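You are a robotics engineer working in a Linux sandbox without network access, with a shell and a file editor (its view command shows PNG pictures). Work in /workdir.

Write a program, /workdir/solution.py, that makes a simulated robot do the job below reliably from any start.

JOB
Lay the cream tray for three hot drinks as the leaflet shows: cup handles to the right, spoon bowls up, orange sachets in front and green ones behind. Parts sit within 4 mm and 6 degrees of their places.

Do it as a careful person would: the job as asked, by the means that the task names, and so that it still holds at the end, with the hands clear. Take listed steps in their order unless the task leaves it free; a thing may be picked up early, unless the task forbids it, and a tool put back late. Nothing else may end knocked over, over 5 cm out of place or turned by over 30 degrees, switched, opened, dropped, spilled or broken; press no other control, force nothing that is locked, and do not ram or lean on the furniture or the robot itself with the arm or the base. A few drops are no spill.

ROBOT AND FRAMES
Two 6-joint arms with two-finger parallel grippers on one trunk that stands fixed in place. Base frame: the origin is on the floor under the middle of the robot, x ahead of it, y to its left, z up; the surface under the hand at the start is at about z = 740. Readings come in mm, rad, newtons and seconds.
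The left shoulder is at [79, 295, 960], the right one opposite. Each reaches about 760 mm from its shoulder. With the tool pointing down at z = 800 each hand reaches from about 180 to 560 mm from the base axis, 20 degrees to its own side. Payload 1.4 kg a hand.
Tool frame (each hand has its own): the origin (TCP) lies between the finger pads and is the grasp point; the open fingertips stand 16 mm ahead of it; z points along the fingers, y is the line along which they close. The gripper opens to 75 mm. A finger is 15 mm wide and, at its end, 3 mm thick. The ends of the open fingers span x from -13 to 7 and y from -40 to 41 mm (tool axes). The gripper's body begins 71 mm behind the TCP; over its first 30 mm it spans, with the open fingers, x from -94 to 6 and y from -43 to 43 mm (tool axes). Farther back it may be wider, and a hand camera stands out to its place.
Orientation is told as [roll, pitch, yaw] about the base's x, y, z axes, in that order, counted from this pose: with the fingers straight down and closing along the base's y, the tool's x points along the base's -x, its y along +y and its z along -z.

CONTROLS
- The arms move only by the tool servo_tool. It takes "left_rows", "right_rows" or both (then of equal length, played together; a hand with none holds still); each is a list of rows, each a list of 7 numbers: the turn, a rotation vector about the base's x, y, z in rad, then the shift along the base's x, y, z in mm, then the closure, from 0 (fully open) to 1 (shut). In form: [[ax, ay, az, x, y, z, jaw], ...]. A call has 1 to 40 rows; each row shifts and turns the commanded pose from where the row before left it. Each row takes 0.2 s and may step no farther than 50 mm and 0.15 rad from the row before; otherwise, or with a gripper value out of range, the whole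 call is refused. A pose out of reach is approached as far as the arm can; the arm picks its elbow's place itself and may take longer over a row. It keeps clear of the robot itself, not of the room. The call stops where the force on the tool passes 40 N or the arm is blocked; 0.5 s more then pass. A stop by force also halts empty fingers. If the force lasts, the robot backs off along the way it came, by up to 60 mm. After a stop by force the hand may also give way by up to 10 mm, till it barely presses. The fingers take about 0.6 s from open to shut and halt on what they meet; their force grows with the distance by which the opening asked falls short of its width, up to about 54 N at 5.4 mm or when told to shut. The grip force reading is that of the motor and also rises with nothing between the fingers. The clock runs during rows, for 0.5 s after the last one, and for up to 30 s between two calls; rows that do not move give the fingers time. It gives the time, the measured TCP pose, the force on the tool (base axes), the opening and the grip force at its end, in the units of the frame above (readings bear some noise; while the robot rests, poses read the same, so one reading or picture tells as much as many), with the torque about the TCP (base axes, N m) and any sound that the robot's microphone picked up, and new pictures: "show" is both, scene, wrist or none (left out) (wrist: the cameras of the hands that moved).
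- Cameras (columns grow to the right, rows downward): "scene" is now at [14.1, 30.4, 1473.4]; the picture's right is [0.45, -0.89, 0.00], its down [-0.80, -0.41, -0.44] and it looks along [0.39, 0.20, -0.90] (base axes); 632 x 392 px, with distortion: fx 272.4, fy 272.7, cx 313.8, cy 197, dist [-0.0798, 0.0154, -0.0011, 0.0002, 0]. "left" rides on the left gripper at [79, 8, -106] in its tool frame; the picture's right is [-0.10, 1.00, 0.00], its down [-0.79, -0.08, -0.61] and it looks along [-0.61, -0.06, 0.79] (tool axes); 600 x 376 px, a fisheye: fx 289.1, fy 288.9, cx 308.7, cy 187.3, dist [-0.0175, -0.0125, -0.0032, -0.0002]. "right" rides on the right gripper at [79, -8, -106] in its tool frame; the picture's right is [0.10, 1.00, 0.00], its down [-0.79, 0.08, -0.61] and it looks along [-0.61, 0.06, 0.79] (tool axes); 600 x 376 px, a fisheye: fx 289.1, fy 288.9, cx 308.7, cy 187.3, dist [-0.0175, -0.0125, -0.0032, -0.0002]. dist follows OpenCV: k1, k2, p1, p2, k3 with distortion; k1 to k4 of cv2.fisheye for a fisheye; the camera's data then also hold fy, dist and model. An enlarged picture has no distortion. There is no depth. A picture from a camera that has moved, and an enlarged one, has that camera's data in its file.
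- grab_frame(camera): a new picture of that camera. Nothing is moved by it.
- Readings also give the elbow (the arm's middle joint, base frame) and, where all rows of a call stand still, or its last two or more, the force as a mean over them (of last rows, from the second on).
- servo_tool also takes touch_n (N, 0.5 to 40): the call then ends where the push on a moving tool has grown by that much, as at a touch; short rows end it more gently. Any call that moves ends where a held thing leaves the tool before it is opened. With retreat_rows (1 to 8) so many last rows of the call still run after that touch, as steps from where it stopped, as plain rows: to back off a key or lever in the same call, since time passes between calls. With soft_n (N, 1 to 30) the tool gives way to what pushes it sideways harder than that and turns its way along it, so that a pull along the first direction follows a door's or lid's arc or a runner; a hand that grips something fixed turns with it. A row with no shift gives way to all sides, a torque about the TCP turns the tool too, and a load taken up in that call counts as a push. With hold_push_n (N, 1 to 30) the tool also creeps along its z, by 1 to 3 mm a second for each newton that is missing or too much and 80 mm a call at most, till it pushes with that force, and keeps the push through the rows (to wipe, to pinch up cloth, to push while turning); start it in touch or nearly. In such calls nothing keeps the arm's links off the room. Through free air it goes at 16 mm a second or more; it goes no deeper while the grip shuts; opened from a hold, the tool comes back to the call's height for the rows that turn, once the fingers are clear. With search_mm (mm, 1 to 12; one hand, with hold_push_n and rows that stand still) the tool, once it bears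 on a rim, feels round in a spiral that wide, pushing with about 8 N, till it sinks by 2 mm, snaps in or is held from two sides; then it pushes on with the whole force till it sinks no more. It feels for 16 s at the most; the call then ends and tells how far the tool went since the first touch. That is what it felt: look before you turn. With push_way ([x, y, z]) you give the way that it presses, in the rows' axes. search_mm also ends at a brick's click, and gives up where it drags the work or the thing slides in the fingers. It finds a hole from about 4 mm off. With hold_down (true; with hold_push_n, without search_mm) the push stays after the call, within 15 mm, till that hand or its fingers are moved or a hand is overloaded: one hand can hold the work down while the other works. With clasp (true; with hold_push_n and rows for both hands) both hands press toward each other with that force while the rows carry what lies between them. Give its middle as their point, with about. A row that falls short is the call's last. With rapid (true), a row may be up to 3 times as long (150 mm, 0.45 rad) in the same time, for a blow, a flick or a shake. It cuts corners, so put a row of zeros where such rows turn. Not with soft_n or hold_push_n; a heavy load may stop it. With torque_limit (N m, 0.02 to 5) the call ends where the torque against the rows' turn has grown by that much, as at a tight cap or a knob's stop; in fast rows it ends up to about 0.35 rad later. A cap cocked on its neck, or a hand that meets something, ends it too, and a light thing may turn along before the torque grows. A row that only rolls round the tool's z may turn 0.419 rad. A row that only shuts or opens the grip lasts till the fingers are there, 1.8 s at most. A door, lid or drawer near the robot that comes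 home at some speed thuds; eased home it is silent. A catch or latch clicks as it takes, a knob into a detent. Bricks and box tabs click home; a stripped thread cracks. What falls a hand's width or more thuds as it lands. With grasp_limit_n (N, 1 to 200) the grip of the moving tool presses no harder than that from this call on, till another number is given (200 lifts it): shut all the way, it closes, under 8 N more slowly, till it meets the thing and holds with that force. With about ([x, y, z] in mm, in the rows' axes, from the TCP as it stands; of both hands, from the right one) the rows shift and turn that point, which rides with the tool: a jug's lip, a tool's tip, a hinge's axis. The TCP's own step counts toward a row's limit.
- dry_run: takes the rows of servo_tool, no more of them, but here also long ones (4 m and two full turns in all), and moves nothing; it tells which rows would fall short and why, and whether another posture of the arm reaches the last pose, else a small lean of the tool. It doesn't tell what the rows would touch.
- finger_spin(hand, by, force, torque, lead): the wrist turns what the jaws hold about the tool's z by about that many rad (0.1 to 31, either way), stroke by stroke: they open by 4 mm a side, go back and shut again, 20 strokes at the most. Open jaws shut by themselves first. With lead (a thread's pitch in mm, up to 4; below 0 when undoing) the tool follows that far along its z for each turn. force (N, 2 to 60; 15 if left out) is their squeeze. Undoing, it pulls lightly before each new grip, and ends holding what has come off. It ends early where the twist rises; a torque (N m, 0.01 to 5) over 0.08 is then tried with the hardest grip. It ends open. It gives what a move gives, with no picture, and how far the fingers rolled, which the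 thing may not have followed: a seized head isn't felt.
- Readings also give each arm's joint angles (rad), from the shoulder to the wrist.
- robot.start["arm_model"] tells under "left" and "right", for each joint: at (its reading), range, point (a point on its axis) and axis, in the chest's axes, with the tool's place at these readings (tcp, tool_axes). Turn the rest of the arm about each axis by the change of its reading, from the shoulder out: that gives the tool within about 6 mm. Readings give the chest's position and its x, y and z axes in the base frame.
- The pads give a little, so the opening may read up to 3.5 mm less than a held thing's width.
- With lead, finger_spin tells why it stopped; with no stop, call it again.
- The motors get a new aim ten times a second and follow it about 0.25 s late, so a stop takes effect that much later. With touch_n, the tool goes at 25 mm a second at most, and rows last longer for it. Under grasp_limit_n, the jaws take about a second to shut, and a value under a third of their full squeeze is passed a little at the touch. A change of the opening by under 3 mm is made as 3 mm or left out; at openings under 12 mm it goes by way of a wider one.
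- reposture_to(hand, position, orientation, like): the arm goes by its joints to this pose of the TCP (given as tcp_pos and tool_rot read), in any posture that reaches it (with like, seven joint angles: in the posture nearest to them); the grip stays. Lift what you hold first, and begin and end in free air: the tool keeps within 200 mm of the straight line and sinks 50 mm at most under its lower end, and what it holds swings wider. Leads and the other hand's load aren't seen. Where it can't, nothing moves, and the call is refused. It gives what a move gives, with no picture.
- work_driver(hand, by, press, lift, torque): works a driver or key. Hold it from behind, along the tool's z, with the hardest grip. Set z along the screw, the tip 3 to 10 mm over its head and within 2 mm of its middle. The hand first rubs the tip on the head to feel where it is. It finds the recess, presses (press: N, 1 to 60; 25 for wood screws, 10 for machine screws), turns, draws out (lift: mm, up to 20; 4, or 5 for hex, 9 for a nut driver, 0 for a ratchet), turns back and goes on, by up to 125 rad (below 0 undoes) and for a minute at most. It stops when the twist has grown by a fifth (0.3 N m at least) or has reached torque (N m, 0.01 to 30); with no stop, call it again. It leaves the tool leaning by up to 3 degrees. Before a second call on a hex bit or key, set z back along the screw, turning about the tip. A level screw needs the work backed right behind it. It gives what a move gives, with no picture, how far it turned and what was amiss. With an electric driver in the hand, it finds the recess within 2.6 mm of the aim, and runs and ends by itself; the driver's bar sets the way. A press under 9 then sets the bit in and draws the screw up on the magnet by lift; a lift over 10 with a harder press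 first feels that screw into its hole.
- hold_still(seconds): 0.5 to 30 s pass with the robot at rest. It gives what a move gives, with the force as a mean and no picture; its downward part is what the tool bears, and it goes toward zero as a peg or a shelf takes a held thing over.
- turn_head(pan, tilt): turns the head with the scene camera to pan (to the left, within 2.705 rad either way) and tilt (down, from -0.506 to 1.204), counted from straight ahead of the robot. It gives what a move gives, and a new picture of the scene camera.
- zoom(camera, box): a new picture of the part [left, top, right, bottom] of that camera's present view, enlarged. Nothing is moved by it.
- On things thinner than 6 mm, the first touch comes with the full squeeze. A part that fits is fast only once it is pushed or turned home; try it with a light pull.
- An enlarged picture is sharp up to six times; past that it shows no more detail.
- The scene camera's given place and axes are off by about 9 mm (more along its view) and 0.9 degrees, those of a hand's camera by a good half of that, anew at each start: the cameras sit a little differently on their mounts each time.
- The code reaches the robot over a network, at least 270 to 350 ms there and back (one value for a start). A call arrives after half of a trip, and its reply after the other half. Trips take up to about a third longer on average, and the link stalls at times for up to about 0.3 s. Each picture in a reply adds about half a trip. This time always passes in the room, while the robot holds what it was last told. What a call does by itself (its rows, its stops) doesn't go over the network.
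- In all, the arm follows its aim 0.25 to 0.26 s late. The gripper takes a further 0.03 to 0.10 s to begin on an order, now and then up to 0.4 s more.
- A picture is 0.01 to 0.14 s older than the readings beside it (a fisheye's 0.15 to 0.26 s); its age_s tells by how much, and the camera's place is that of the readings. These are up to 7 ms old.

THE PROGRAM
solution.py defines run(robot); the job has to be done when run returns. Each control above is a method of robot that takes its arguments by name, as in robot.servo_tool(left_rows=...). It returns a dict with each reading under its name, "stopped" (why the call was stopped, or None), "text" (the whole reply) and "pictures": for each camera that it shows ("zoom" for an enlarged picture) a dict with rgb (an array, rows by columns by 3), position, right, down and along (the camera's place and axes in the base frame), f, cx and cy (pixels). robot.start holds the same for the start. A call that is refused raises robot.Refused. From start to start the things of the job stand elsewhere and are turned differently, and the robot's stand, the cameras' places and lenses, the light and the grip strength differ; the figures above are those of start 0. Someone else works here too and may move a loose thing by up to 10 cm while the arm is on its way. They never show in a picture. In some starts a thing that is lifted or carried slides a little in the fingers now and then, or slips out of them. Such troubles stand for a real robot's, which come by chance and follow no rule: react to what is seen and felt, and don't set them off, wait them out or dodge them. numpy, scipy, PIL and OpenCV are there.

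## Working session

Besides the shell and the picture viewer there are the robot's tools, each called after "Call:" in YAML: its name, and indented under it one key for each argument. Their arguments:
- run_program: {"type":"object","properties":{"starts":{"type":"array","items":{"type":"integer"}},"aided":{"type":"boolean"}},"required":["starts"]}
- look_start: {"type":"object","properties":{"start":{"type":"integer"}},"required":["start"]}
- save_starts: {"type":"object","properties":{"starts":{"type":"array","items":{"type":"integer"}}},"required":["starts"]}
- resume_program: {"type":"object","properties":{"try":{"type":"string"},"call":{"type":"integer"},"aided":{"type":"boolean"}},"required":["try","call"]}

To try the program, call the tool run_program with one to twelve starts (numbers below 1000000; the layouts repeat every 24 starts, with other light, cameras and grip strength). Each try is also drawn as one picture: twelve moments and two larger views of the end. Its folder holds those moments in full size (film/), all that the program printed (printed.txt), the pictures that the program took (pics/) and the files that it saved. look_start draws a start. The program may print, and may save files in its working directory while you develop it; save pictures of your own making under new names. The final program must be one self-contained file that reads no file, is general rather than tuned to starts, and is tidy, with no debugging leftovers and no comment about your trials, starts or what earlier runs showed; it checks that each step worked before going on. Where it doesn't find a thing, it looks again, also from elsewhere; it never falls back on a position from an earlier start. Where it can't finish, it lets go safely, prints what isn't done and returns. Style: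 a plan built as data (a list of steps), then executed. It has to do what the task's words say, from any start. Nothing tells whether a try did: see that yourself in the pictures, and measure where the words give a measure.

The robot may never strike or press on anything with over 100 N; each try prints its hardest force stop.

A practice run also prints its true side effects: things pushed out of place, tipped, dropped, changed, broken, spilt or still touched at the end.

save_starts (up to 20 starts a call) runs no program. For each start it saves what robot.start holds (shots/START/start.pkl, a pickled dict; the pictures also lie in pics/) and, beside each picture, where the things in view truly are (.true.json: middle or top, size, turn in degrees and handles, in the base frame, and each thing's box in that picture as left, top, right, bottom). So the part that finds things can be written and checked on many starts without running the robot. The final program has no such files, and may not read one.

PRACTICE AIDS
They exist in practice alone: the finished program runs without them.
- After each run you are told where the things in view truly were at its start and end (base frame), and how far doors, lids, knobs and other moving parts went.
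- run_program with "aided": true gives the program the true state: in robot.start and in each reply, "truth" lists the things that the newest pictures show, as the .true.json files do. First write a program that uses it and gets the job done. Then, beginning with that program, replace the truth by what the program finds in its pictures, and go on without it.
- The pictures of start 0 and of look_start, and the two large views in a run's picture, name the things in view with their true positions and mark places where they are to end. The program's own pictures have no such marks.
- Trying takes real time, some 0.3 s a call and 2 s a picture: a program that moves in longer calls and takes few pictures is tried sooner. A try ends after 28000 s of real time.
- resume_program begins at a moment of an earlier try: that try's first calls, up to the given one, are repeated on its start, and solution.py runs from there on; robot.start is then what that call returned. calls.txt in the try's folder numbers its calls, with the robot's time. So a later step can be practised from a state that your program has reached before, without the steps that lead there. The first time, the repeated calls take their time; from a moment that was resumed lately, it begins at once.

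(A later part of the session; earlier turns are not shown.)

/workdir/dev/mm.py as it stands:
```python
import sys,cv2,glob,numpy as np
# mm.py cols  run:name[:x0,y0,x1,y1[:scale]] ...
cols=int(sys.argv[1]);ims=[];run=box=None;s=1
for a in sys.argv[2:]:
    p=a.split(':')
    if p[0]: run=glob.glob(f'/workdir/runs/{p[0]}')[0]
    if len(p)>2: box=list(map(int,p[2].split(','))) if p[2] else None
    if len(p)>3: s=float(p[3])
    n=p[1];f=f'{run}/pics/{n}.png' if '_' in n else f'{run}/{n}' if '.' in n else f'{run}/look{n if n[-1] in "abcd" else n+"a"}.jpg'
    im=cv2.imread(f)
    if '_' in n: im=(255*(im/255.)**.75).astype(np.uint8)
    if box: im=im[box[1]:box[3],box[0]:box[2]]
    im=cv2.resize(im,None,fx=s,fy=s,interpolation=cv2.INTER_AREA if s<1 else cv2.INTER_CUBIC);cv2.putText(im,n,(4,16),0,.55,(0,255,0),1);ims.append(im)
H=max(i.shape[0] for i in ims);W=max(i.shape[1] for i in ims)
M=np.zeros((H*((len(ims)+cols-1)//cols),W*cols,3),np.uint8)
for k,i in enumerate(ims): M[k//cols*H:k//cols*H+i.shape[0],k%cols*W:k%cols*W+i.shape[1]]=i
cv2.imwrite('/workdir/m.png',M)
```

```bash
cd /workdir; cat dev/t15.py; cat dev/t4.py dev/t2.py; cat dev/hs.sh; cat dev/r_a.py; cat dev/tail.py | head -120
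```

```text
exec(open('/workdir/dev/smoke.py').read().split("if __na"+"me__")[0])
def desc(g): return f"h{apply(g,15.5*Z)[2]:.0f}{'x' if abs(g[0,1])>.9 else 'y'}{np.degrees(np.arctan2(g[1,2]+g[0,2],-g[2,2])):+.0f}{'^' if g[2,0]>.01 else 'v' if g[2,0]<-.01 else '-'}"
for s in map(int,sys.argv[1:]):
    J=job(s%24)
    for a in J.arms:
        e=a.errors;e[3]=-4.5*(s//24==1);e[6:9]=(a.chain.tool(a.q)-a.chain.tool(a.q+DEG*e[OFFSET]))[:3,3];e[10]=-.35;a.update()
    kin(J);P=J.hands.planner;W=J.world;L,R=J.arms
    for st in J.plan[:7]:
        t=[t for t in J.named(st.name) if t.support is not W.tray][0];t.put(J.place(st).poses()[0],STEADY,W.tray)
    G=SPOON.grasps;spoons=J.named('spoon');F=[P.taking(R,sp,G).min((0,1)) for sp in spoons];FL=[P.taking(L,sp,G).min((0,1)) for sp in spoons]
    B=np.array([P.beside(R,g,L,spoons[0],np.zeros(len(G))) for g in G]) if 'B' not in globals() else B
    out=[]
    for st in J.plan[7:10]:
        l=P.leaving(L,spoons[0],J.place(st),G).min((0,1));T=np.array(F)[:,:,None]+B+l;n,i,j=np.unravel_index(T.argmin(),T.shape)
        out.append(f"[{T.min():.0f}: #{n} {desc(G[i])} {F[n][i]:.0f} b{B[i,j]:.0f} {desc(G[j])} {l[j]:.0f}/{l.min():.0f} L{(np.array(FL)+l).min():.0f}]")
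    print(s,W.tray.pose[:2,3].round().astype(int),*out)
exec(open('/workdir/dev/t2.py').read().split("if __na"+"me__")[0])
class Refused(Exception): pass
def job(s,W=None):
    W=W or world(s);W.robot.Refused=Refused;J=Job(W.robot,make_plan());J.world,J.arms,J.hands=W,W.arms,Hands(W);return J
exec(open('/workdir/dev/lib.py').read())
def world(s):
    F=FakeScene(s);W=World(F,[Arm(F,'left'),Arm(F,'right')]);things,cam=pickle.load(open(f'/workdir/dev/cache/w{s}.pkl','rb'))
    W.scene=View(F.L['scene'],cam);SH={type(x).__name__:x for x in (TRAY,BOX,FULL_BOX,STAND,LEAFLET,SACHET,SPOON,HOLDER,JAR,LID,SAUCER,CUP)}
    for n,sh,c,T in things: t=Thing(n,SH[sh],c);t.put(T,(.8,.8,.5,.5,.5,1));W.things.append(t)
    W.tray=W.things[0];W.balance(W.scene);tr=F.truth[0];W.TT=W.tray.pose@inverse(upright(*tr['centre'][:2],749,tr['yaw']+90))
    if os.environ.get('TRUE'):
        M=inverse(W.TT)
        for t in W.things: t.pose=M@t.pose
    for t in W.things:
        if t.shape.flat: t.put(t.pose,(.8,.8,.2,.5,.5,1),get(W,'box' if t.shape is SACHET else 'stand'))
    return W
def load(path,s=0):
    D=pickle.load(open(glob.glob(f'/workdir/runs/{path}')[0],'rb'));F=FakeScene(s);W=World(F,[Arm(F,'left'),Arm(F,'right')]);W.scene=View(F.L['scene'],D['scene'])
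    SH={type(x).__name__:x for x in (TRAY,BOX,FULL_BOX,STAND,LEAFLET,SACHET,SPOON,HOLDER,JAR,LID,SAUCER,CUP)}
    W.things=[Thing(n,SH[sh],c,T,C) for n,sh,c,T,C in D['things']];W.tray=W.things[0]
    for t,k in sorted(zip(W.things,D.get('supports',[])),key=lambda e:e[1] or 0):
        if k is not None: T=t.pose;t.support=W.things[k];t.pose=T
    W.whites={None:D['whites'][None]}
    for a,(e,C,q) in zip(W.arms,D['arms']): a.errors,a.covariance,a.q=e,C,q;a.reading=a.chain.tool(q);a.update()
    return W
def get(W,n): return [t for t in W.things if n in t.name][0]
def true_pose(W,n,sh):
    x=[x for x in W.robot.truth if n in x['name']][0];return W.TT@upright(*x['centre'],x['yaw']+(90 if sh is HOLDER else 0))@shift(*-sh.middle-(12*X if sh is CUP else 0))
if __name__=='__main__':
    ims=[]
    W=world(4);t=get(W,'box');v=W.close_up(t);ims.append(draw(W,v,[t],1.4,crop=(t.middle,250)));ims.append(draw(W,v,[x for x in W.things if 'sachet' in x.name],1.4,crop=(t.middle,250)))
    t=get(W,'stand');v=W.close_up(t);ims.append(draw(W,v,[t]+[x for x in W.things if 'spoon' in x.name],1.5,crop=(t.middle+[0,0,30],250)))
    W=world(11);t=get(W,'red saucer');t.pose=true_pose(W,'red saucer',SAUCER);v=W.close_up(t);ims.append(draw(W,v,[t],1.7,crop=(t.middle,250)))
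    t=get(W,'holder');t.pose=true_pose(W,'holder',HOLDER);v=W.close_up(t);ims.append(draw(W,v,[t],2,crop=(t.middle,250)))
    W=world(17);t=get(W,'holder');v=W.close_up(t);ims.append(draw(W,v,[t],2,crop=(t.middle,250)))
    grid(ims,3)
#!/bin/bash
# holder/spoon story
awk '/^===== (holder|spoon)/{p=1} /^===== (white|yellow|blue|red|green|orange|purple)/{p=0} p' /workdir/runs/$1/log.txt | grep -E "^(route|placed|measure.*holder|TROUBLE|  lower|  at rim|  put cost)" | sed -E 's/measure L([0-9]+) holder [^ ]+ #. [^ ]+/M\1/; s/ 40\.[0-9] / /g; s/ 0\.0( |$)/ /g' | cut -c1-${2:-150}

real_run = run
def run(robot):
    global make_plan
    DEV["log"] = open("log.txt", "w", buffering=1)
    if "ONLY" in globals():
        full = make_plan(); make_plan = lambda: [s for s in full if any(w in s.name for w in ONLY)]
    try:
        real_run(Spy(robot))
    except Exception:
        traceback.print_exc(file=DEV["log"]); print("CRASH", traceback.format_exc()[-400:])
    print("; ".join(DEV["out"]), "calls", DEV["calls"], "clock", DEV["clock"])


import pickle, time, traceback, sys
np.set_printoptions(precision=1, suppress=True, linewidth=200, floatmode="fixed")
REC, DEV = [], dict(log=sys.stdout, truth={}, calls=0, clock=0, doubts=[], out=[], job=None, forces=[])
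def say(*w): print(*[round(x, 2) if isinstance(x, float) else x for x in w], file=DEV["log"])
def fmt(v): return " ".join("%.1f" % x for x in v)
def short(t): return t.name[0] + t.name.split()[-1][:3]
def true_local(thing):
    """true pose of the thing's box centre in the true tray frame: x y z yaw tilt"""
    T = DEV["truth"].get("list") or []
    tr = [x for x in T if "tray" in x["name"]]
    if not tr or not DEV["job"]: return ""
    F = inverse(upright(*tr[0]["centre"][:2], 749, tr[0]["yaw"] + 90)); mine = apply(inverse(DEV["job"].world.tray.pose), thing.middle)
    c = [x for x in T if thing.name in x["name"]]
    if not c: return ""
    x = min(c, key=lambda x: norm(apply(F, x["centre"]) - mine))
    return "TRUE " + fmt([*apply(F, x["centre"]), x["yaw"] - tr[0]["yaw"], x["tilt"]])
def believed(thing):
    T = inverse(DEV["job"].world.tray.pose) @ thing.pose
    return "mine " + fmt([*apply(T, thing.shape.middle), yaw_of(T), tilt_of(T)])
def note(*words):
    k = words[0]
    if k == "doubt":
        DEV["doubts"].append(words[1:]); return
    if DEV["doubts"]:
        say("doubts", *[f"{n[0]}{n.split()[-1][:3]} {q:.2f}/{s:.0f}" for n, q, s in DEV["doubts"] if q < 0.62]); DEV["doubts"].clear()
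    if k == "look":
        _, arm, fit, things, n = words
        say(f"L{len(REC)+1:03d}{'!'*(n-1)} c{DEV['calls']} cam[{fmt(fit.x[:6])}]", *[f"{short(t)} {fit.support(t):.2f}/{fit.seen(t):.0f} [{fmt(d)}]" for t, d in zip(things, fit.x[6:].reshape(-1, 6))],
            *[f"tray {fit.support(t):.2f}/{fit.seen(t):.0f}" for t in fit.tally if t.name == "tray"])
    elif k == "job": DEV["job"] = words[1]
    elif k == "end": dump(words[1], "end")
    elif k == "measure":
        _, t, fit, att = words; i = 1; say(f"measure L{len(REC)+1:03d}", t.name, f"{fit.support(t):.2f}/{fit.seen(t):.0f} #{[a[1] for a in att].index(fit)} {att[0][0]:.2f}", believed(t), true_local(t))
    elif k == "placed":
        _, place, t = words; e = place.error(t); say("placed", t.name, "%.1f/%.1f" % e, believed(t), true_local(t)); DEV["out"].append("%s %.1f/%.1f" % (short(t), *e))
    elif k == "  lower":
        s = words[-1].support
        say(*words[:-1], *([believed(s), true_local(s)] if s.shape is HOLDER else []))
    elif k == "=====":
        if len(REC) and not DEV.get("surveyed"): DEV["surveyed"] = 1; dump(DEV["job"], "survey")
        say(*words, "call", DEV["calls"], "clock", DEV["clock"], "cpu", round(time.process_time()))
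    elif k.startswith("TROUBLE"):
        tb = traceback.extract_tb(words[1].__traceback__)
        say(k, repr(words[1]), "call", DEV["calls"], *[f"{f.name}:{f.lineno}" for f in tb]); DEV["out"].append(f"<{words[1]}>")
    elif k not in ("sighting", "purple", "green", "orange") or DEV.get("surveyed"):
        say(*words)
        if k in ("MOVED", "FOUND"): DEV["out"].append(f"<{k} {words[1]} {words[2] if k == 'FOUND' else ''}>")
def record(world, view, extra, loose, poses):
    old = [t.local for t in loose]
    for t, T in sorted(zip(loose, poses), key=lambda e: e[0].level): t.pose = T
    ims = []
    for v in [view, *extra]:
        im = np.ascontiguousarray((255 * (v.rgb[..., ::-1] / 255) ** .75).astype(np.uint8))
        im = cv2.resize(im, None, fx=1.5, fy=1.5, interpolation=cv2.INTER_CUBIC)
        for t in loose:
            e = world.outline(v, t)
            if len(e) == 0: continue
            uv, n = edge_pixels(v, e.moved(t.pose)); gap, st = find_edges(v, uv, n, e.kind, 1.5)
            for u, g, k in zip(uv, gap, st):
                cv2.circle(im, tuple(np.round(((u + .5) * 1.5 - .5) * 16).astype(int)), 16, (255, 0, 255) if abs(g) < 1 and k > .02 else (0, 255, 255), -1, cv2.LINE_AA, 4)
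        ims.append(im)
    for t, T in zip(loose, old): t.local = T
    REC.append(0)
    for k, im in enumerate(ims): cv2.imwrite(f"look{len(REC):03d}{'abcd'[k]}.jpg", im, [cv2.IMWRITE_JPEG_QUALITY, 88])
def dump(job, name):
    W = job.world; np.save("forces.npy", np.array(DEV["forces"]))
    if W.scene is None: return
    pickle.dump(dict(things=[(t.name, type(t.shape).__name__, t.colour, t.pose, t.covariance) for t in W.things], scene=W.scene.pose, whites={(k.name if k else None): v for k, v in W.whites.items()},
                     supports=[W.things.index(t.support) if t.support else None for t in W.things],
                     arms=[(a.errors, a.covariance, a.q) for a in W.arms]), open(name + ".pkl", "wb"))
class Spy:
    def __init__(self, robot): self.robot, self.start, self.Refused = robot, robot.start, robot.Refused
    def __getattr__(self, name):
        def call(**k):
            DEV["calls"] += 1
            r = getattr(self.robot, name)(**k)
            if r.get("truth") and any("tray" in x["name"] for x in r["truth"]): DEV["truth"]["list"] = r["truth"]
            DEV["clock"] = r.get("clock", DEV["clock"])
            for h in ("left", "right"):
                if name == "servo_tool" and h + "_rows" in k:
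                    q = r[h + "_joint angles"]; DEV["forces"].append((DEV["calls"], h == "left", *q, *r[h + "_wrist_force"]))
            extra = [l for l in r.get("text", "").splitlines() if any(w in l.lower() for w in ("sound", "heard", "thud", "click"))]
            if extra: say("  SOUND", DEV["calls"], *extra)
            return r
        return call
```

```bash
cd /workdir; for r in runs/029_*; do echo $r $(grep -E "^route (spoon|holder)" $r/log.txt | awk '{printf "%s%s:%s%s%s ", substr($2,1,1),substr($4,1,1),$3,($5=="True"?"":"S"),($6=="True"?"H":"")}'); done; sed -n 1,200p dev/smoke.py
```

```text
runs/029_start25 hl:4.8 sr:22.4SH sl:5.2 sr:15.7H sr:24.0SH sl:5.6
runs/029_start28 hl:5.4 sr:23.1SH sl:5.7 sl:5.8 sr:15.3H sr:23.0H sl:1.4
runs/029_start31 hl:4.1 sl:8.2S sl:0.3 sl:12.8S sl:3.6 sl:0.2 sl:12.7S sl:1.7 sl:1.4
runs/029_start37 hl:1.9 sr:29.8SH sl:8.8 sl:7.9 hl:0.0 sl:14.2 sr:14.4H sr:22.4H sl:7.1
runs/029_start39 hl:6.5 sl:11.8S sl:2.3 sl:1.5 sl:13.7S sl:3.0 sl:14.5S sl:0.7
runs/029_start42 hl:1.4 sr:14.7H sr:15.3H sr:23.1SH sl:35.9 sl:2.4 sl:1.4 sl:3.7 sl:1.7
runs/029_start43
runs/029_start45 hl:9.3 hl:19.0 hl:0.0 sl:12.5S sl:2.8 sl:1.1 sl:15.2S sl:3.2 sl:14.9 sl:1.7 sl:2.5
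runs/029_start53 hl:3.1 hl:4.3 sl:10.1S sl:0.6 sr:15.8H sl:0.2 sl:15.0S sl:1.5 sl:1.5
runs/029_start58 hl:4.3 sl:18.9S sl:2.9 sl:4.2 sr:14.8H sr:19.8H
runs/029_start60 hl:4.9 hl:6.7 sr:20.4H hl:0.0 sr:15.4H sr:15.9H sl:5.1 sl:5.4 sl:6.6 sl:19.4 sl:5.8 sl:2.5 sl:11.3
runs/029_start70 hl:3.2 hl:4.5 sr:15.9H sr:14.9H sl:2.3 hl:0.5 sl:3.7 sl:1.2 sr:19.0H sl:10.5 sl:7.4
exec(open('/workdir/dev/t4.py').read())
import traceback
def kin(J):
    F=J.world.robot;F.cmd={a.name:a.reading.copy() for a in J.arms};F.state=dict(F.start);F.hold=5;F.calls=0;F.rows=0;F.worst=[9,0]
    def servo_tool(left_rows=None,right_rows=None,**k):
        F.calls+=1
        for a,rows in zip(J.arms,(left_rows,right_rows)):
            if not rows: continue
            assert len(rows)<=40;F.rows+=len(rows)
            for r in rows:
                assert norm(r[3:6])<=50 and norm(r[:3])<=.15 and 0<=r[6]<=1,r
                F.cmd[a.name]=nudged(F.cmd[a.name],[*r[3:6],*np.array(r[:3])/DEG])
                q=a.chain.joints(F.cmd[a.name])
                F.worst=[min(F.worst[0],q[2]),max(F.worst[1],q[3])]
                if norm(difference(a.chain.tool(q),F.cmd[a.name]))>.5 or (q<RANGES[:,0]-.01).any() or (q>RANGES[:,1]+.01).any(): print('OUT OF REACH',a.name,q)
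            T=F.cmd[a.name];n=a.name;F.state[n+'_tcp_pos']=T[:3,3];F.state[n+'_tool_rot']=Rotation.from_matrix((T@DOWN)[:3,:3]).as_euler('xyz')
            F.state[n+'_joint angles']=np.insert(q,2,0);F.state[n+'_grip_width']=(F.hold if 'grasp_limit_n' in k else F.state[n+'_grip_width']) if r[6]==1 else 75*(1-r[6])
        return dict(F.state,stopped=None)
    F.servo_tool=servo_tool;J.world.look=lambda *a,**k:[];J.world.zoom=lambda *a:None;take=J.hands.take
    def take2(arm,thing,*a): F.hold=thing.shape.width;return take(arm,thing,*a)
    J.hands.take=take2;J.review=lambda *a,**k:None;J.survey=lambda:None;J.world.measure=lambda *a:None
    for a in J.arms: a.swing([PARKED[a.name]])
if __name__=='__main__':
  for s in map(int,sys.argv[1:]):
    J=job(s%24)
    if s>=24:
        rng=np.random.default_rng(s)
        for a in J.arms:
            e=a.errors;e[OFFSET]=rng.normal(size=6)*[.4,.25,.4,2.2,1.6,1.9]
            if s//24<3: e[3]=(-4.5,4.5)[s//24-1]
            e[6:9]=(a.chain.tool(a.q)-a.chain.tool(a.q+DEG*e[OFFSET]))[:3,3]+rng.normal(size=3)*[2,2,1];e[10]=-.35;a.update()
    kin(J);t0=time.time();out=[]
    def note(*a):
        if os.environ.get('V'): print(*a)
        if a[0]=='  released' and a[1]<4: out.append('rel')
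        if a[0].startswith('TROUBLE'): out.append(f'<{a[1]!r} @{[f.name for f in traceback.extract_tb(a[1].__traceback__)]}>')
        if a[0]=='route' and (a[2]>(20 if a[5] or not a[4] else 9) or not a[4] and a[1]=='spoon'): out.append(f'{a[1][0]}{a[1].split()[-1][:3]}{a[2]:.0f}{a[3][0]}{"" if a[4] else ">"}{"H"*a[5]}')
    if os.environ.get('W'): J.plan=[st for st in J.plan if any(w in st.name for w in os.environ['W'].split(','))]
    try: J.work()
    except Trouble as e: out.append(f'STOP {e}')
    print(s,s%24,J.world.tray.pose[:2,3].round().astype(int),J.world.robot.calls,np.array(J.world.robot.worst),*out,flush=True)
```

```bash
cd /workdir; time python3 dev/t15.py 22 12 21 4 10 1
```

```text
22 [479 136] [31: #0 h54x+60^ 7 b2 h98x-20^ 22/6 Linf] [8: #0 h52x-40^ 2 b1 h105x+80v 6/0 Linf] [6: #1 h53x+50^ 3 b0 h102x-60v 3/0 Linf]
12 [473 164] [19: #2 h54x+60^ 7 b2 h98x-20^ 10/4 Linf] [9: #0 h52x-40^ 2 b1 h105x+80v 6/0 Linf] [6: #2 h53x+50^ 3 b0 h102x-60v 3/0 Linf]
21 [415 276] [9: #0 h69x-50^ 5 b3 h100x+40^ 1/0 Linf] [11: #0 h60x-40^ 3 b3 h103x+70v 5/0 Linf] [6: #0 h53x+50^ 3 b0 h102x-60v 3/0 L4]
4 [462 170] [13: #0 h69x-50^ 3 b3 h100x+40^ 7/3 Linf] [9: #0 h52x-40^ 2 b1 h105x+80v 6/0 Linf] [6: #2 h53x+50^ 3 b0 h102x-60v 3/0 L13]
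10 [466 177] [13: #0 h69x-50^ 3 b3 h100x+40^ 7/3 Linf] [9: #0 h52x-40^ 2 b1 h105x+80v 6/0 Linf] [6: #0 h53x+50^ 3 b0 h102x-60v 3/0 L14]
1 [467 188] [12: #0 h69x-50^ 3 b3 h100x+40^ 6/4 Linf] [9: #0 h52x-40^ 2 b1 h105x+80v 6/0 Linf] [6: #0 h61x+50^ 3 b0 h102x-60v 3/0 L10]
real	0m7.138s
user	0m6.536s
sys	0m0.564s
```

```bash
cd /workdir; for r in runs/029_*; do grep -E "^  lower .*mine.*TRUE" $r/log.txt | python3 -c "
import sys,re
o=[]
for l in sys.stdin:
    h=l.split()[1];m=l.split('mine')[1].split();a=float(m[3]);t=float(m[9]);t=(t+90+60)%120-60;a=(a+60)%120-60
    o.append(('|' if float(h)>70 else '')+f'{t:.0f}({a-t:+.0f})')
print('$r'[9:],*o)"; done
```

```text
start25 |-34(+29) -34(+29) -34(+30) |-34(+32) -34(+30) -35(+30) |-35(+31) -35(+32) -35(+32) |-35(+32) -35(+31) -35(+30) |-35(+31) -35(+31) -35(+30)
start28 |-32(+30) -32(+29) -33(+30) |-33(+30) -33(+29) -33(+30) |-33(+32) -33(+32) -32(+32) |-32(+29) -32(+29) -33(+30) |-32(+30) -32(+30) -30(+28) |-29(+31) -29(+30) -29(+30)
start31 |-33(+29) -33(+30) -33(+30) |-32(+28) -32(+29) -33(+29) |-33(+29) -33(+31) -33(+31) |-33(+29) -33(+29) -34(+29) |-33(+32) -33(+32) -32(+31) |-32(+31) -32(+30) -32(+31) |-32(+31) -32(+31) -32(+29) |-30(+30) -30(+30) -30(+31)
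start37 |-30(+31) -30(+30) -30(+30) |-29(+30) -29(+30) -25(+28) |-24(+30) -24(+30) -25(+31) -19(+28) -16(+27) -9(+25) -3(+19) |-30(+31) -30(+31) -30(+31) |-30(+30) -30(+30) -32(+32) |-32(+31) -32(+32) -30(+31) |-29(+30) -29(+30) -30(+31)
start39 |-31(+30) -31(+31) -31(+31) |-30(+30) -30(+29) -30(+31) |-30(+29) -30(+30) -30(+29) |-30(+30) -30(+30) -30(+30) |-29(+30) -29(+31) -29(+30) |-29(+31) -29(+31) -28(+30) |-29(+30) -29(+29) -29(+29)
start42 |-31(+29) -31(+29) -31(+28) |-31(+30) -31(+30) -31(+30) -31(+31) -31(+31) |-31(+30) -31(+30) -33(+32) |-33(+29) -33(+29) -33(+29) |-34(+29) -34(+29) -34(+29) |-35(+30) -35(+29) -34(+29) |-35(+33) -35(+32) -34(+31) |-33(+31) -33(+31) -33(+31) -37(+33) -34(+31)
start43
start45 |-31(+30) -31(+30) -31(+30) |-31(+30) -31(+30) -31(+30) |-31(+30) -31(+31) -31(+30) |-31(+31) -31(+32) -31(+33) |-30(+31) -30(+31) -30(+30) |-30(+30) -30(+30) -24(+24) |-23(+31) -23(+31) -23(+31) |-24(+30) -24(+29) -24(+30)
start53 |-30(+31) -30(+30) -30(+30) -29(+30) -29(+30) |-29(+29) -29(+29) -29(+29) |-29(+31) -29(+31) -29(+31) -32(+32) -32(+32) -35(+33) -33(+31) |-33(+30) -33(+30) -33(+29) |-33(+31) -33(+30) -31(+28) -31(+28) -31(+28) -31(+29) -31(+29) |-31(+31) -31(+31) -31(+30) |-31(+30) -31(+30) -31(+29)
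start58 |-29(+30) -29(+30) -29(+30) |-31(+30) -31(+30) -30(+30) |-30(+31) -30(+30) -31(+31) |-31(+29) -31(+30) -32(+31) |-32(+32) -32(+31) -32(+31)
start60 |-30(+30) -30(+30) -33(+33) -37(+34) -37(+34) -40(+34) -39(+33) |-29(+31) -29(+31) -29(+31) -31(+33) -30(+32) |-29(+30) -29(+30) -29(+30) -23(+26) -21(+24) -14(+19) -16(+20) |-17(+30) -17(+29) -17(+29) |-15(+29) -15(+29) -15(+29) |-16(+29) -16(+29) -16(+29) -13(+28) -16(+30) -16(+29) -15(+29) |-15(+29) -15(+29) -15(+29) |-15(+30) -15(+30) -13(+29) |-15(+29) -15(+28) -16(+29) |-15(+28) -15(+29) -14(+28)
start70 |-30(+30) -30(+30) -30(+27) |-30(+30) -30(+31) -30(+31) -32(+31) -32(+32) -35(+32) -36(+33) |-34(+31) -34(+30) -34(+30) -41(+33) -40(+32) -45(+32) -44(+31) |-31(+32) -31(+32) -29(+31) |-27(+30) -27(+30) -27(+30) |-27(+30) -27(+30) -27(+30) -26(+29) -26(+29) -26(+30) -26(+30) |-25(+28) -25(+29) -25(+29) -25(+29) -25(+29) -25(+29) -25(+28) |-27(+30) -27(+30) -27(+30) -28(+29) -29(+30) -30(+29) -32(+30) |-33(+30) -33(+30) -35(+32) -36(+32) -35(+30) -31(+26) -32(+27) |-32(+34) -32(+34) -31(+33)
```

```bash
cd /workdir; grep -nE "^(=====|route|placed|measure|TROUBLE|MOVED|FOUND|  width|  SOUND)" runs/029_start43/log.txt | cut -c1-170 | head -70; cat runs/029_start43/printed.txt | tail -22 | cut -c1-400
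```

```text
20:===== green sachet 1 call 47 clock 103.6 cpu 22
21:route green sachet 11.3 left True False
27:  width 5.6
39:placed green sachet 0.4/0.6 mine 99.6 -13.9 45.6 -0.2 0.6 TRUE 99.8 -14.7 46.0 -1.0 0.0
40:measure L018 green sachet 1.00/53 #0 1.00 mine 99.5 -13.8 45.6 -0.1 0.7 TRUE 99.8 -14.7 46.0 -1.0 0.0
42:===== purple sachet 1 call 112 clock 213.8 cpu 26
43:route purple sachet 13.6 left True False
49:  width 5.3
61:placed purple sachet 2.0/1.5 mine 72.9 -12.1 45.6 -0.3 1.5 TRUE 72.8 -12.3 46.0 0.0 0.0
62:measure L027 purple sachet 0.98/52 #0 0.98 mine 72.8 -12.0 45.6 -0.2 1.4 TRUE 72.8 -12.3 46.0 0.0 0.0
64:===== orange sachet 1 call 172 clock 319.7 cpu 31
65:route orange sachet 10.0 left True False
71:  width 5.3
83:placed orange sachet 0.5/0.9 mine 45.4 -14.5 45.6 0.6 0.7 TRUE 91.0 -345.6 45.0 -1.0 0.0
84:measure L036 orange sachet 0.98/53 #0 0.98 mine 45.2 -14.6 45.6 0.5 0.9 TRUE 91.0 -345.6 45.0 -1.0 0.0
86:===== green sachet 1 call 233 clock 426.6 cpu 37
87:route green sachet 22.0 right False False
93:  width 5.3
105:placed green sachet 0.3/0.9 mine 41.7 -273.1 44.5 -1.2 0.7 TRUE 39.2 -273.7 45.0 -2.0 0.0
106:measure L045 green sachet 1.00/51 #0 1.00 mine 41.5 -273.0 44.5 -1.2 0.9 TRUE 39.2 -273.7 45.0 -2.0 0.0
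108:===== green sachet 2 call 291 clock 527.5 cpu 43
109:route green sachet 11.9 left True False
115:  width 5.9
127:placed green sachet 2.7/2.8 mine 96.8 56.9 45.5 -0.2 2.8 TRUE 97.0 55.3 46.0 -1.0 4.0
128:measure L054 green sachet 0.98/47 #0 0.98 mine 96.8 57.0 45.6 -0.3 2.8 TRUE 97.0 55.3 46.0 -1.0 4.0
130:===== purple sachet 1 call 349 clock 631.0 cpu 48
131:route purple sachet 25.0 left True False
137:  width 5.6
149:placed purple sachet 2.8/3.1 mine 69.5 56.0 45.5 0.9 3.0 TRUE 70.0 54.8 46.0 0.0 5.0
150:measure L063 purple sachet 0.98/48 #0 0.98 mine 69.5 55.9 45.5 0.9 3.1 TRUE 70.0 54.8 46.0 0.0 5.0
152:MOVED purple sachet 0.0
171:FOUND purple sachet False [    0.0     0.0 -3000.0] 0.0 [536.1 301.4 753.6]
191:FOUND purple sachet False [    0.0     0.0 -3000.0] 0.0 [536.1 301.4 753.6]
234:===== purple sachet 2 call 459 clock 837.1 cpu 94
235:route purple sachet 9.1 left True False
241:  width 0.0
242:TROUBLE Trouble('the left hand did not get the purple sachet') call 473 carry_out:2317 pick:1997 take:1984
244:MOVED purple sachet 0.0
260:FOUND purple sachet False [    0.0     0.0 -3000.0] 0.0 [315.6 830.9 746.8]
277:FOUND purple sachet False [    0.0     0.0 -3000.0] 0.0 [315.6 830.9 746.8]
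286:===== purple sachet 3 call 518 clock 922.0 cpu 119
287:route purple sachet 12.8 left True False
293:  width 0.0
294:TROUBLE Trouble('the left hand did not get the purple sachet') call 536 carry_out:2317 pick:1997 take:1984
296:MOVED purple sachet 0.0
312:FOUND purple sachet False [    0.0     0.0 -3000.0] 0.0 [316.5 840.6 746.6]
329:FOUND purple sachet False [    0.0     0.0 -3000.0] 0.0 [316.5 840.6 746.6]
375:===== purple sachet 4 call 592 clock 1061.3 cpu 163
376:route purple sachet 7.1 left True False
378:TROUBLE Trouble('the purple sachet is not where it should be') call 595 carry_out:2317 pick:1995 approach:1968 watch:1957
380:MOVED purple sachet 0.0
397:FOUND purple sachet False [    0.0     0.0 -3000.0] 0.0 [300.8   9.8 744.4]
415:FOUND purple sachet False [    0.0     0.0 -3000.0] 0.0 [300.8   9.8 744.4]
484:===== purple sachet 5 call 664 clock 1245.3 cpu 220
485:TROUBLE again Trouble('the purple sachet cannot be found') call 664 attempt:2334 carry_out:2312 next_move:2297
503:FOUND purple sachet False [    0.0     0.0 -3000.0] 0.0 [300.8   9.8 744.4]
572:===== purple sachet 9 call 708 clock 1382.1 cpu 265
573:TROUBLE again Trouble('the purple sachet cannot be found') call 708 attempt:2334 carry_out:2312 next_move:2297
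591:FOUND purple sachet False [    0.0     0.0 -3000.0] 0.0 [300.8   9.8 744.4]
Not done: purple sachet on the tray
Not done: orange sachet on the tray
Not done: holder on the tray
Not done: spoon on the holder
Not done: spoon on the holder
Not done: spoon on the holder
Not done: white jar on the tray
Not done: yellow jar on the tray
Not done: white lid on the white jar
Not done: yellow lid on the yellow jar
Not done: blue saucer on the tray
Not done: green saucer on the tray
Not done: red saucer on the tray
Not done: red cup on the red saucer
Not done: green cup on the green saucer
Not done: blue cup on the blue saucer
gsac 0.4/0.6; psac 2.0/1.5; osac 0.5/0.9; gsac 0.3/0.9; gsac 2.7/2.8; psac 2.8/3.1; <MOVED purple sachet >; <FOUND purple sachet False>; <FOUND purple sachet False>; <the left hand did not get the purple sachet>; <MOVED purple sachet >; <FOUND purple sachet False>; <FOUND purple sachet False>; <the left hand did not get the purple sachet>; <MOVED purple sachet >; <FOUND purple sachet False>; <FOUN
```

```bash
cd /workdir; sed -n 108,172p runs/029_start43/log.txt | cut -c1-190; ls runs/029_start43/pics | sed -n 150,200p | tr '\n' ' '; python3 dev/mm.py 3 029_start43:054a:200,200,700,700 :063a:200,200,700,700 :060a
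```

```text
===== green sachet 2 call 291 clock 527.5 cpu 43
route green sachet 11.9 left True False
L046 c294 cam[-0.6 -0.4 -0.4 -0.0 0.0 -0.0] gsac 1.00/48 [-0.1 -0.0 0.0 0.0 0.0 0.0] bbox 0.99/193 [0.1 -0.0 -0.1 0.0 0.0 -0.0] tray 0.97/277
L047 c296 cam[0.3 0.0 0.1 -0.0 -0.0 0.0] gsac 0.00/0 [0.0 0.0 0.0 0.0 0.0 0.0] bbox 1.00/92 [-0.3 0.0 -0.0 0.0 -0.0 0.0] tray 0.50/5
  approach [-1.1  0.5 -1.8  0.1  0.5  0.2]
L048 c304 cam[-0.6 0.6 -0.2 0.0 0.0 -0.0] gsac 0.00/0 [-0.0 -0.0 -0.0 -0.0 -0.0 -0.0] bbox 0.98/106 [0.3 -0.1 0.1 0.0 0.0 0.0] tray 1.00/11
  at [-0.3  0.2  0.7  0.6  1.6  0.8] [-3.5  1.2  0.2]
  width 5.9
L049! c312 cam[0.9 1.0 0.6 0.1 -0.1 0.1] gsac 0.00/0 [0.0 0.0 0.0 0.0 0.0 0.0] tray 0.00/0
  put cost 6.92 [inf inf 6.9]
L050 c315 cam[0.2 0.3 0.3 0.0 0.0 0.1] gsac 0.88/58 [-0.9 0.0 0.0 -0.0 -0.2 -0.0] tray 0.97/757
  lower 92 [ 3.5 -0.7  2.1 -0.5 -1.1 -0.5] [ 1.9 -0.2 -0.2]
L051 c321 cam[-0.1 -0.5 0.1 0.0 0.0 -0.0] gsac 0.91/55 [-0.7 0.0 0.3 -0.0 0.1 -0.0] tray 0.94/769
  lower 40.4 [ 0.8  1.9 -0.8  0.4  0.5  0.4] [-1.7 -1.1 -0.6]
  at rim [-0.1 -0.1  1.0  0.4  0.4  0.3]
L052 c337 cam[-0.1 -0.6 0.0 0.0 -0.0 0.0] gsac 0.00/0 [0.0 0.0 0.0 0.0 0.0 0.0] tray 0.96/335
  lower 0 [-0.2  0.4  0.1  0.7  1.4  0.5] [-2.8  0.2  0.6]
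  released 8.0
L053 c345 cam[-0.8 0.1 -0.5 0.1 -0.0 -0.0] gsac 0.98/42 [-0.5 0.5 -0.0 -0.5 -2.8 0.2] tray 0.92/776
placed green sachet 2.7/2.8 mine 96.8 56.9 45.5 -0.2 2.8 TRUE 97.0 55.3 46.0 -1.0 4.0
measure L054 green sachet 0.98/47 #0 0.98 mine 96.8 57.0 45.6 -0.3 2.8 TRUE 97.0 55.3 46.0 -1.0 4.0
doubts
===== purple sachet 1 call 349 clock 631.0 cpu 48
route purple sachet 25.0 left True False
L055! c352 cam[-0.8 -0.8 0.0 -0.0 0.0 0.0] psac 0.98/52 [1.7 0.2 0.0 0.0 0.4 0.2] bbox 0.99/260 [-4.4 1.2 -0.2 -0.0 0.0 0.0] tray 0.98/263
L056 c354 cam[-0.0 0.2 -0.3 0.0 -0.0 0.0] psac 0.00/0 [-0.0 -0.0 -0.0 -0.0 0.0 -0.0] bbox 0.97/125 [0.1 -0.1 0.1 -0.0 0.0 -0.0] tray 0.00/0
  approach [-0.2  0.2  1.5 -0.0  0.2 -0.0]
L057 c362 cam[-0.2 0.5 0.2 0.0 0.0 0.0] psac 0.00/0 [0.0 0.0 0.0 0.0 -0.0 0.0] bbox 0.95/148 [0.2 -0.3 -0.1 -0.0 0.0 -0.1] tray 0.00/3
  at [ 0.1 -0.1  0.5  0.5  1.8  0.4] [-3.2  0.2  0.1]
  width 5.6
L058! c370 cam[0.3 0.2 -0.2 0.0 -0.0 0.0] psac 0.00/0 [-0.0 -0.0 -0.0 -0.0 -0.0 -0.0] tray 0.00/0
  put cost 26.29 [ inf  inf 26.3]
L059 c373 cam[0.1 -0.1 0.4 -0.0 0.0 0.0] psac 0.70/54 [-0.5 0.0 0.3 -0.0 -0.1 -0.0] tray 0.98/659
  lower 92 [ 1.5  1.1 -0.4 -0.5 -0.7  0.2] [-0.5 -0.6  0.5]
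L060 c379 cam[0.4 -0.3 -0.0 0.0 -0.0 -0.0] psac 0.91/54 [-0.9 0.0 0.3 -0.0 0.2 0.0] tray 0.97/701
  lower 40.4 [ 0.3  0.1  1.6 -0.0  0.1  0.0] [-1.8 -0.5  0.8]
  at rim [-0.3  0.3 -0.1 -0.0  0.6  0.1]
L061 c394 cam[0.4 -0.2 0.1 0.0 -0.1 0.0] psac 0.00/0 [0.0 0.0 0.0 0.0 0.0 0.0] tray 0.95/280
  lower 0 [-1.0  0.4 -1.1  0.7  1.6 -0.2] [-2.6 -1.5 -0.1]
  released -30.0
L062 c403 cam[0.1 -0.1 -0.1 -0.0 -0.0 -0.0] psac 0.98/48 [-0.6 -0.3 -0.0 -0.5 -3.0 0.7] tray 0.97/737
placed purple sachet 2.8/3.1 mine 69.5 56.0 45.5 0.9 3.0 TRUE 70.0 54.8 46.0 0.0 5.0
measure L063 purple sachet 0.98/48 #0 0.98 mine 69.5 55.9 45.5 0.9 3.1 TRUE 70.0 54.8 46.0 0.0 5.0
doubts psac 0.00/48 psac 0.00/48
MOVED purple sachet 0.0
  sought at purple sachet [536.8 301.8 753.6] 0.0
  sought at purple sachet [509.8 301.8 753.6] 0.15
sighting purple sachet [644.1 181.4 746.0] 0 0.0
sighting purple sachet [648.1 229.4 746.0] 0 0.0
sighting purple sachet [436.1 557.4 746.0] 0 0.0
sighting purple sachet [608.1 389.4 746.0] 0 0.0
sighting purple sachet [648.1 181.4 744.0] 0 0.0
sighting purple sachet [460.1 565.4 744.0] 0 0.0
sighting purple sachet [652.1 225.4 744.0] 0 0.0
sighting purple sachet [516.1 169.4 744.0] 0 0.0
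sighting purple sachet [188.0 616.0 746.0] 0 0.0
sighting purple sachet [640.0 124.0 746.0] 0 0.0
sighting purple sachet [196.0 512.0 746.0] 0 0.0
sighting purple sachet [ 908.0 1024.0  746.0] 0 0.0
sighting purple sachet [184.0 596.0 744.0] 0 0.0
sighting purple sachet [212.0 616.0 744.0] 0 0.0
sighting purple sachet [636.0 132.0 744.0] 0 0.0
sighting purple sachet [ 212.0 -564.0  744.0] 0 0.0
FOUND purple sachet False [    0.0     0.0 -3000.0] 0.0 [536.1 301.4 753.6]
doubts
241_zoom.png 242_left.json 242_left.png 257_left.json 257_left.png 266_zoom.json 266_zoom.png 267_left.json 267_left.png 269_zoom.json 269_zoom.png 270_zoom.json 270_zoom.png 271_zoom.json 271_zoom.png 275_zoom.json 275_zoom.png 276_right.json 276_right.png 278_right.json 278_right.png 287_right.json 287_right.png 296_right.json 296_right.png 298_zoom.json 298_zoom.png 299_right.json 299_right.png 304_zoom.json 304_zoom.png 305_right.json 305_right.png 319_right.json 319_right.png 328_zoom.json 328_zoom.png 329_right.json 329_right.png 331_zoom.json 331_zoom.png 332_zoom.json 332_zoom.png 333_zoom.json 333_zoom.png 335_zoom.json 335_zoom.png 336_left.json 336_left.png 339_left.json 339_left.png 
```

View /workdir/m.png

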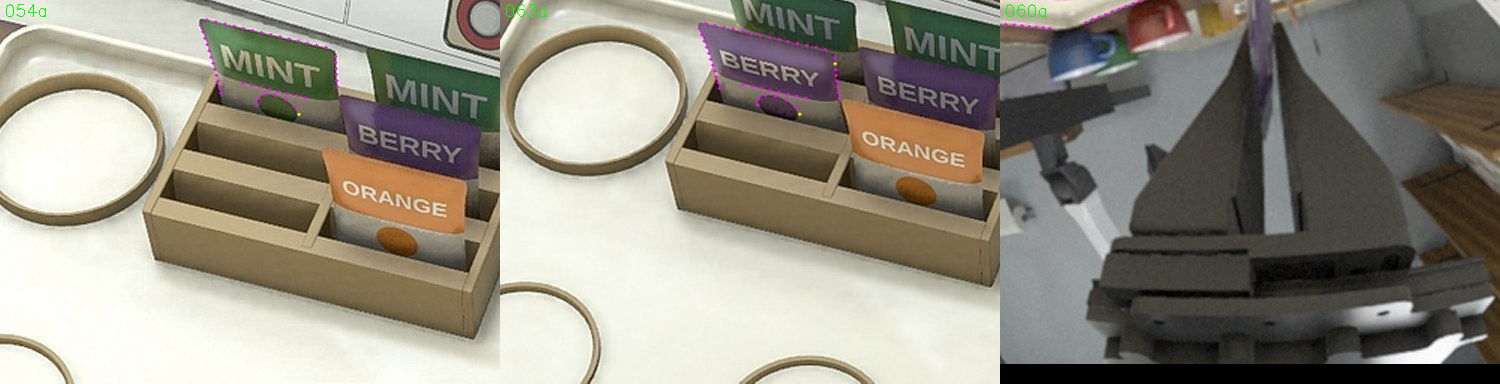

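```bash
cd /workdir; sed -n 1,254p src/c_view.py
```

```text
# ------------------------------------------------------------------ pictures and edge fitting

class View:
    """One picture with its lens, the pose of its camera, and the arm that carries the camera, if one does."""

    def __init__(self, picture, camera=None, arm=None):
        self.rgb = np.asarray(picture["rgb"], np.float32)
        self.height, self.width = self.rgb.shape[:2]
        axes = np.array([picture["right"], picture["down"], picture["along"]], float).T
        self.pose = pose(picture["position"], Rotation.from_matrix(axes).as_matrix()) if camera is None else camera
        self.arm, self.gradients = arm, {}
        self.focal = np.array([picture["f"], picture.get("fy", picture["f"])], float)
        self.centre = np.array([picture["cx"], picture["cy"]], float) - 0.5
        self.fisheye = picture.get("model") == "fisheye"
        self.dist = np.asarray(picture.get("dist", np.zeros(5)), float)

    def project(self, P):
        """Camera coordinates to pixels; what lies out of the lens's field gets far-off pixels."""
        k, xy, z = self.dist, P[..., :2], P[..., 2:]
        if self.fisheye:
            r = np.maximum(np.hypot(xy[..., :1], xy[..., 1:]), 1e-9)
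            t = np.minimum(np.arctan2(r, z), 1.5)
            t2 = t * t
            xy = xy / r * t * (1 + t2 * (k[0] + t2 * (k[1] + t2 * (k[2] + t2 * k[3]))))
        else:
            xy = xy / np.maximum(z, 1.0)
        if k.any() and not self.fisheye:
            r2 = np.minimum((xy * xy).sum(-1, keepdims=True), 3.0)
            x, y = xy[..., :1], xy[..., 1:]
            skew = np.concatenate([2 * k[2] * x * y + k[3] * (r2 + 2 * x * x),
                                   k[2] * (r2 + 2 * y * y) + 2 * k[3] * x * y], -1)
            xy = xy * (1 + r2 * (k[0] + r2 * k[1])) + skew
        return xy * self.focal + self.centre

    def pixels(self, points):
        return self.project(apply(inverse(self.pose), points))

    def rays(self, pixels):
        """Pixels to unit directions in camera coordinates."""
        pixels = np.asarray(pixels, float)
        guess = (pixels - self.centre) / self.focal
        for _ in range(12):
            r = np.maximum(np.linalg.norm(guess, axis=-1, keepdims=True), 1e-9)
            d = (np.concatenate([guess / r * np.sin(r), np.cos(r)], -1) if self.fisheye
                 else np.concatenate([guess, np.ones_like(r)], -1))
            guess = guess + (pixels - self.project(100 * d)) / self.focal
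        return unit(d)

    def sample(self, pixels, image=None):
        uv = np.asarray(pixels, np.float32)
        flat = uv.reshape(-1, 2)
        padded = np.pad(flat, ((0, -len(flat) % 256), (0, 0))).reshape(-1, 256, 2)
        out = cv2.remap(self.rgb if image is None else image, padded, None, cv2.INTER_LINEAR,
                        borderMode=cv2.BORDER_REPLICATE)
        return out.reshape(-1, *out.shape[2:])[:len(flat)].reshape(*uv.shape[:-1], *out.shape[2:])

    def gradient(self, kind, blur):
        """For each pixel the way in which an edge of this kind would face outward; its length tends to 1."""
        if (kind, blur) not in self.gradients:
            image = cv2.GaussianBlur(self.rgb, (0, 0), blur) + 10
            light = image.sum(-1, keepdims=True)
            if kind in (ANY, WHITE):
                planes = np.log(image) / 2
            elif kind in (DARK, BLACK, BRIGHT):
                planes = np.log(light) / (-2 if kind == BRIGHT else 2)
            else:
                planes = -(image @ HUES[kind])[..., None] / light
            g = np.stack(np.gradient(planes, axis=(1, 0)), -1) * 3 * blur
            length = np.linalg.norm(g, axis=-1, keepdims=True)
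            strongest = length.argmax(2)[:, :, None]
            self.gradients[kind, blur] = np.take_along_axis(g / (0.05 + length), strongest, 2)[:, :, 0].astype(np.float32)
        return self.gradients[kind, blur]

    def shows(self, pixels, border=3):
        u, v = pixels[..., 0], pixels[..., 1]
        inside = (u >= border) & (u < self.width - border) & (v >= border) & (v < self.height - border)
        return inside & (np.hypot(u - self.centre[0], v - self.centre[1]) < self.focal[0]) if self.fisheye else inside


# What changes across an edge, from its inner to its outer side: anything, the brightness, or the thing's colour.
ANY, DARK, BRIGHT, WHITE, BLACK, RED, GREEN, BLUE, YELLOW, ORANGE, PURPLE = range(11)
COLOURS = {"white": WHITE, "black": BLACK, "red": RED, "green": GREEN, "blue": BLUE, "yellow": YELLOW,
           "orange": ORANGE, "purple": PURPLE}
HUES = np.array([[0, 0, 0]] * 5 + [[1, -.5, -.5], [-.35, 1, -.65], [-.9, -.1, 1], [.75, .25, -1], [1, -.15, -.85],
                                   [.15, -1, .85]], np.float32)


def colour_share(rgb, kind):
    """The share of these samples, which are scaled so that white is about 1, that show the colour."""
    light = rgb.mean(-1)
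    chroma = (rgb - light[..., None]) / (3 * light[..., None] + 0.15)
    strength = np.linalg.norm(chroma, axis=-1)
    if kind == WHITE:
        return np.mean((strength < 0.06) & (light > 0.2), -1)
    if kind == BLACK:
        return np.mean((strength < 0.06) & (light < 0.33), -1)
    return np.mean((strength > 0.05) & (chroma @ unit(HUES[kind]) > 0.85 * strength), -1)


@dataclass
class Edges:
    """Points on a model's edges, with their tangents, outward directions, kinds and weights."""
    at: np.ndarray
    along: np.ndarray
    out: np.ndarray
    kind: np.ndarray
    weight: np.ndarray

    @staticmethod
    def of(at, along, out, kind, weight=1.0):
        n = len(at)
        return Edges(at, np.broadcast_to(along, (n, 3)), np.broadcast_to(out, (n, 3)),
                     np.broadcast_to(kind, n), np.broadcast_to(weight, n).astype(float))

    @staticmethod
    def join(parts):
        return Edges(*(np.concatenate([getattr(p, name) for p in parts]) for name in Edges.__annotations__))

    def __len__(self):
        return len(self.at)

    def __getitem__(self, chosen):
        return Edges(*(getattr(self, name)[chosen] for name in Edges.__annotations__))

    def thinned(self, count):
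        return self[np.linspace(0, len(self) - 1, min(count, len(self))).astype(int)]

    def moved(self, T):
        R = T[:3, :3].T
        return Edges(apply(T, self.at), self.along @ R, self.out @ R, self.kind, self.weight)


def edge_pixels(view, edges):
    """Pixels and outward unit normals of edges given in the base frame."""
    uv = view.pixels(edges.at)
    tangent = unit(view.pixels(edges.at + 0.3 * edges.along) - uv)
    normal = tangent[:, ::-1] * [1, -1]
    side = ((view.pixels(edges.at + 0.3 * edges.out) - uv) * normal).sum(1)
    return uv, normal * np.where(side < 0, -1, 1)[:, None]


def edge_strength(inner, outer, kind):
    """How well the colours (edges, samples, 3) on the two sides suit each kind of edge; 0.1 is a plain one."""
    light_in, light_out = inner.sum(-1) + 30, outer.sum(-1) + 30
    hue, kind = HUES[kind][:, None], kind[:, None]
    tint = (inner * hue).sum(-1) / light_in - (outer * hue).sum(-1) / light_out
    rise = (light_out - light_in) / (light_in + light_out)
    change = np.abs(outer - inner).sum(-1) / (light_in + light_out)
    return np.select([(kind == ANY) | (kind == WHITE), (kind == DARK) | (kind == BLACK), kind == BRIGHT],
                     [change, rise, -rise], tint + 0.2 * change)


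def find_edges(view, uv, normal, kind, reach):
    """Offset along each normal of the likeliest edge within reach (pixels), and its strength."""
    step = 0.5
    count = int(np.ceil(reach / step)) + 3
    offsets = np.arange(-count, count + 1) * step
    line = uv[:, None] + offsets[:, None] * normal[:, None]
    across = normal[:, None, ::-1] * [1, -1]
    profile = sum(view.sample(line + s * across) for s in (-1.5, -.5, .5, 1.5)) / 4
    strength = edge_strength(profile[:, :-4], profile[:, 4:], kind)
    slope = np.linalg.norm(profile[:, 4:] - profile[:, :-4], axis=-1)
    offsets = offsets[2:-2]
    peak = (slope[:, 1:-1] >= slope[:, :-2]) & (slope[:, 1:-1] > slope[:, 2:])
    merit = np.sqrt(np.maximum(strength[:, 1:-1], 0)) * peak * np.exp(-0.5 * (offsets[1:-1] / reach) ** 2)
    best = merit.argmax(1) + 1
    rows = np.arange(len(uv))
    a, b, c = slope[rows, best - 1], slope[rows, best], slope[rows, best + 1]
    fine = np.clip(0.5 * (a - c) / np.minimum(a - 2 * b + c, -1e-6), -.5, .5)
    return offsets[best] + fine * step, np.where(merit.max(1) > 0, strength[rows, best], 0)


def edge_merit(view, uv, normal, kind, blur):
    """How well edges would suit the picture at the pixels (edges, trials, 2): a change across and none along."""
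    merit = np.zeros(uv.shape[:2])
    for k in np.unique(kind):
        g, n = view.sample(uv[kind == k], view.gradient(k, blur)), normal[kind == k, None]
        across = g[..., 0] * n[..., 0] + g[..., 1] * n[..., 1]
        along = g[..., 0] * n[..., 1] - g[..., 1] * n[..., 0]
        merit[kind == k] = (np.abs(across) if k in (ANY, WHITE) else across) - 0.8 * np.abs(along)
    return merit


def best_shift(view, edges, reach):
    """The shift in the picture, within reach (pixels), that brings the edges best onto the picture's."""
    if len(edges) < 8:
        return np.zeros(2)
    edges = edges.thinned(200)
    uv, normal = edge_pixels(view, edges)
    axis = np.arange(-reach, reach + 0.1, 1.5)
    shifts = np.stack(np.meshgrid(axis, axis), -1).reshape(-1, 2)
    at = uv[:, None] + shifts
    merit = edges.weight @ (edge_merit(view, at, normal, edges.kind, 1.2) * view.shows(at, 0))
    return shifts[(merit * (1 - 0.15 * (shifts ** 2).sum(1) / reach ** 2)).argmax()]


@dataclass(eq=False)
class Fit:
    x: np.ndarray
    covariance: np.ndarray
    tally: dict

    def seen(self, thing):
        """How many edge points of the thing should be in view."""
        return self.tally[thing][1]

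    def support(self, thing):
        """The share of them that the pictures bear out."""
        return self.tally[thing][0] / max(self.seen(thing), 10)


NEAR, WIDE, VERY_WIDE = (4, 2.5, 1.5), (9, 6, 4, 2.5, 1.5), (14, 12, 9, 6, 4, 2.5, 1.5)


def fit_edges(pairs, outline, assume, prior, reaches, start=None):
    """Find the parameters for which the things' outlines lie on the edges in the views.

    `pairs` are (view, thing); `outline(view, thing)` gives the visible edges in the thing's frame; `assume(x)` sets
    the poses of views and things for parameters x, whose prior has zero mean and this covariance.
    """
    stiffness = np.linalg.inv(prior)
    x = np.zeros(len(prior)) if start is None else np.array(start, float)
    for reach in reaches:
        probes = []
        for step in 0.01 * np.eye(len(x)):
            assume(x + step)
            probes.append([inverse(view.pose) @ thing.pose for view, thing in pairs])
        assume(x)
        rows, gaps, weights, owners = [np.zeros((0, len(x)))], [[]], [[]], [[]]
        for i, (view, thing) in enumerate(pairs):
            edges = outline(view, thing)
            if len(edges):
                uv, normal = edge_pixels(view, edges.moved(thing.pose))
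                gap, strength = find_edges(view, uv, normal, edges.kind, reach)
                moved = view.project(apply(np.array([probe[i] for probe in probes]), edges.at))
                rows.append(((moved - uv) * normal).sum(-1).T / 0.01)
                gaps.append(gap)
                weights.append(edges.weight * np.clip((strength - 0.012) / 0.05, 0, 1))
                owners.append(np.full(len(edges), i))
        J, gap, weight, owner = np.vstack(rows), *map(np.concatenate, (gaps, weights, owners))
        dx = np.zeros(len(x))
        for scale in reach * np.array([1, .7, .5, .35, .35]):
            w = weight / (1 + ((gap - J @ dx) / scale) ** 2) ** 2 / (1.0 + 0.25 * reach) ** 2
            information = J.T @ (J * w[:, None]) + stiffness
            dx = np.linalg.solve(information, J.T @ (w * gap) - stiffness @ x)
        x = x + dx
    assume(x)
    good = (np.abs(gap - J @ dx) < 1.2) & (weight > 0.12)
    tally = {thing: np.zeros(2) for _, thing in pairs}
    for i, (_, thing) in enumerate(pairs):
        tally[thing] += good[owner == i].sum(), (owner == i).sum()
    return Fit(x, np.linalg.inv(information), tally)
```

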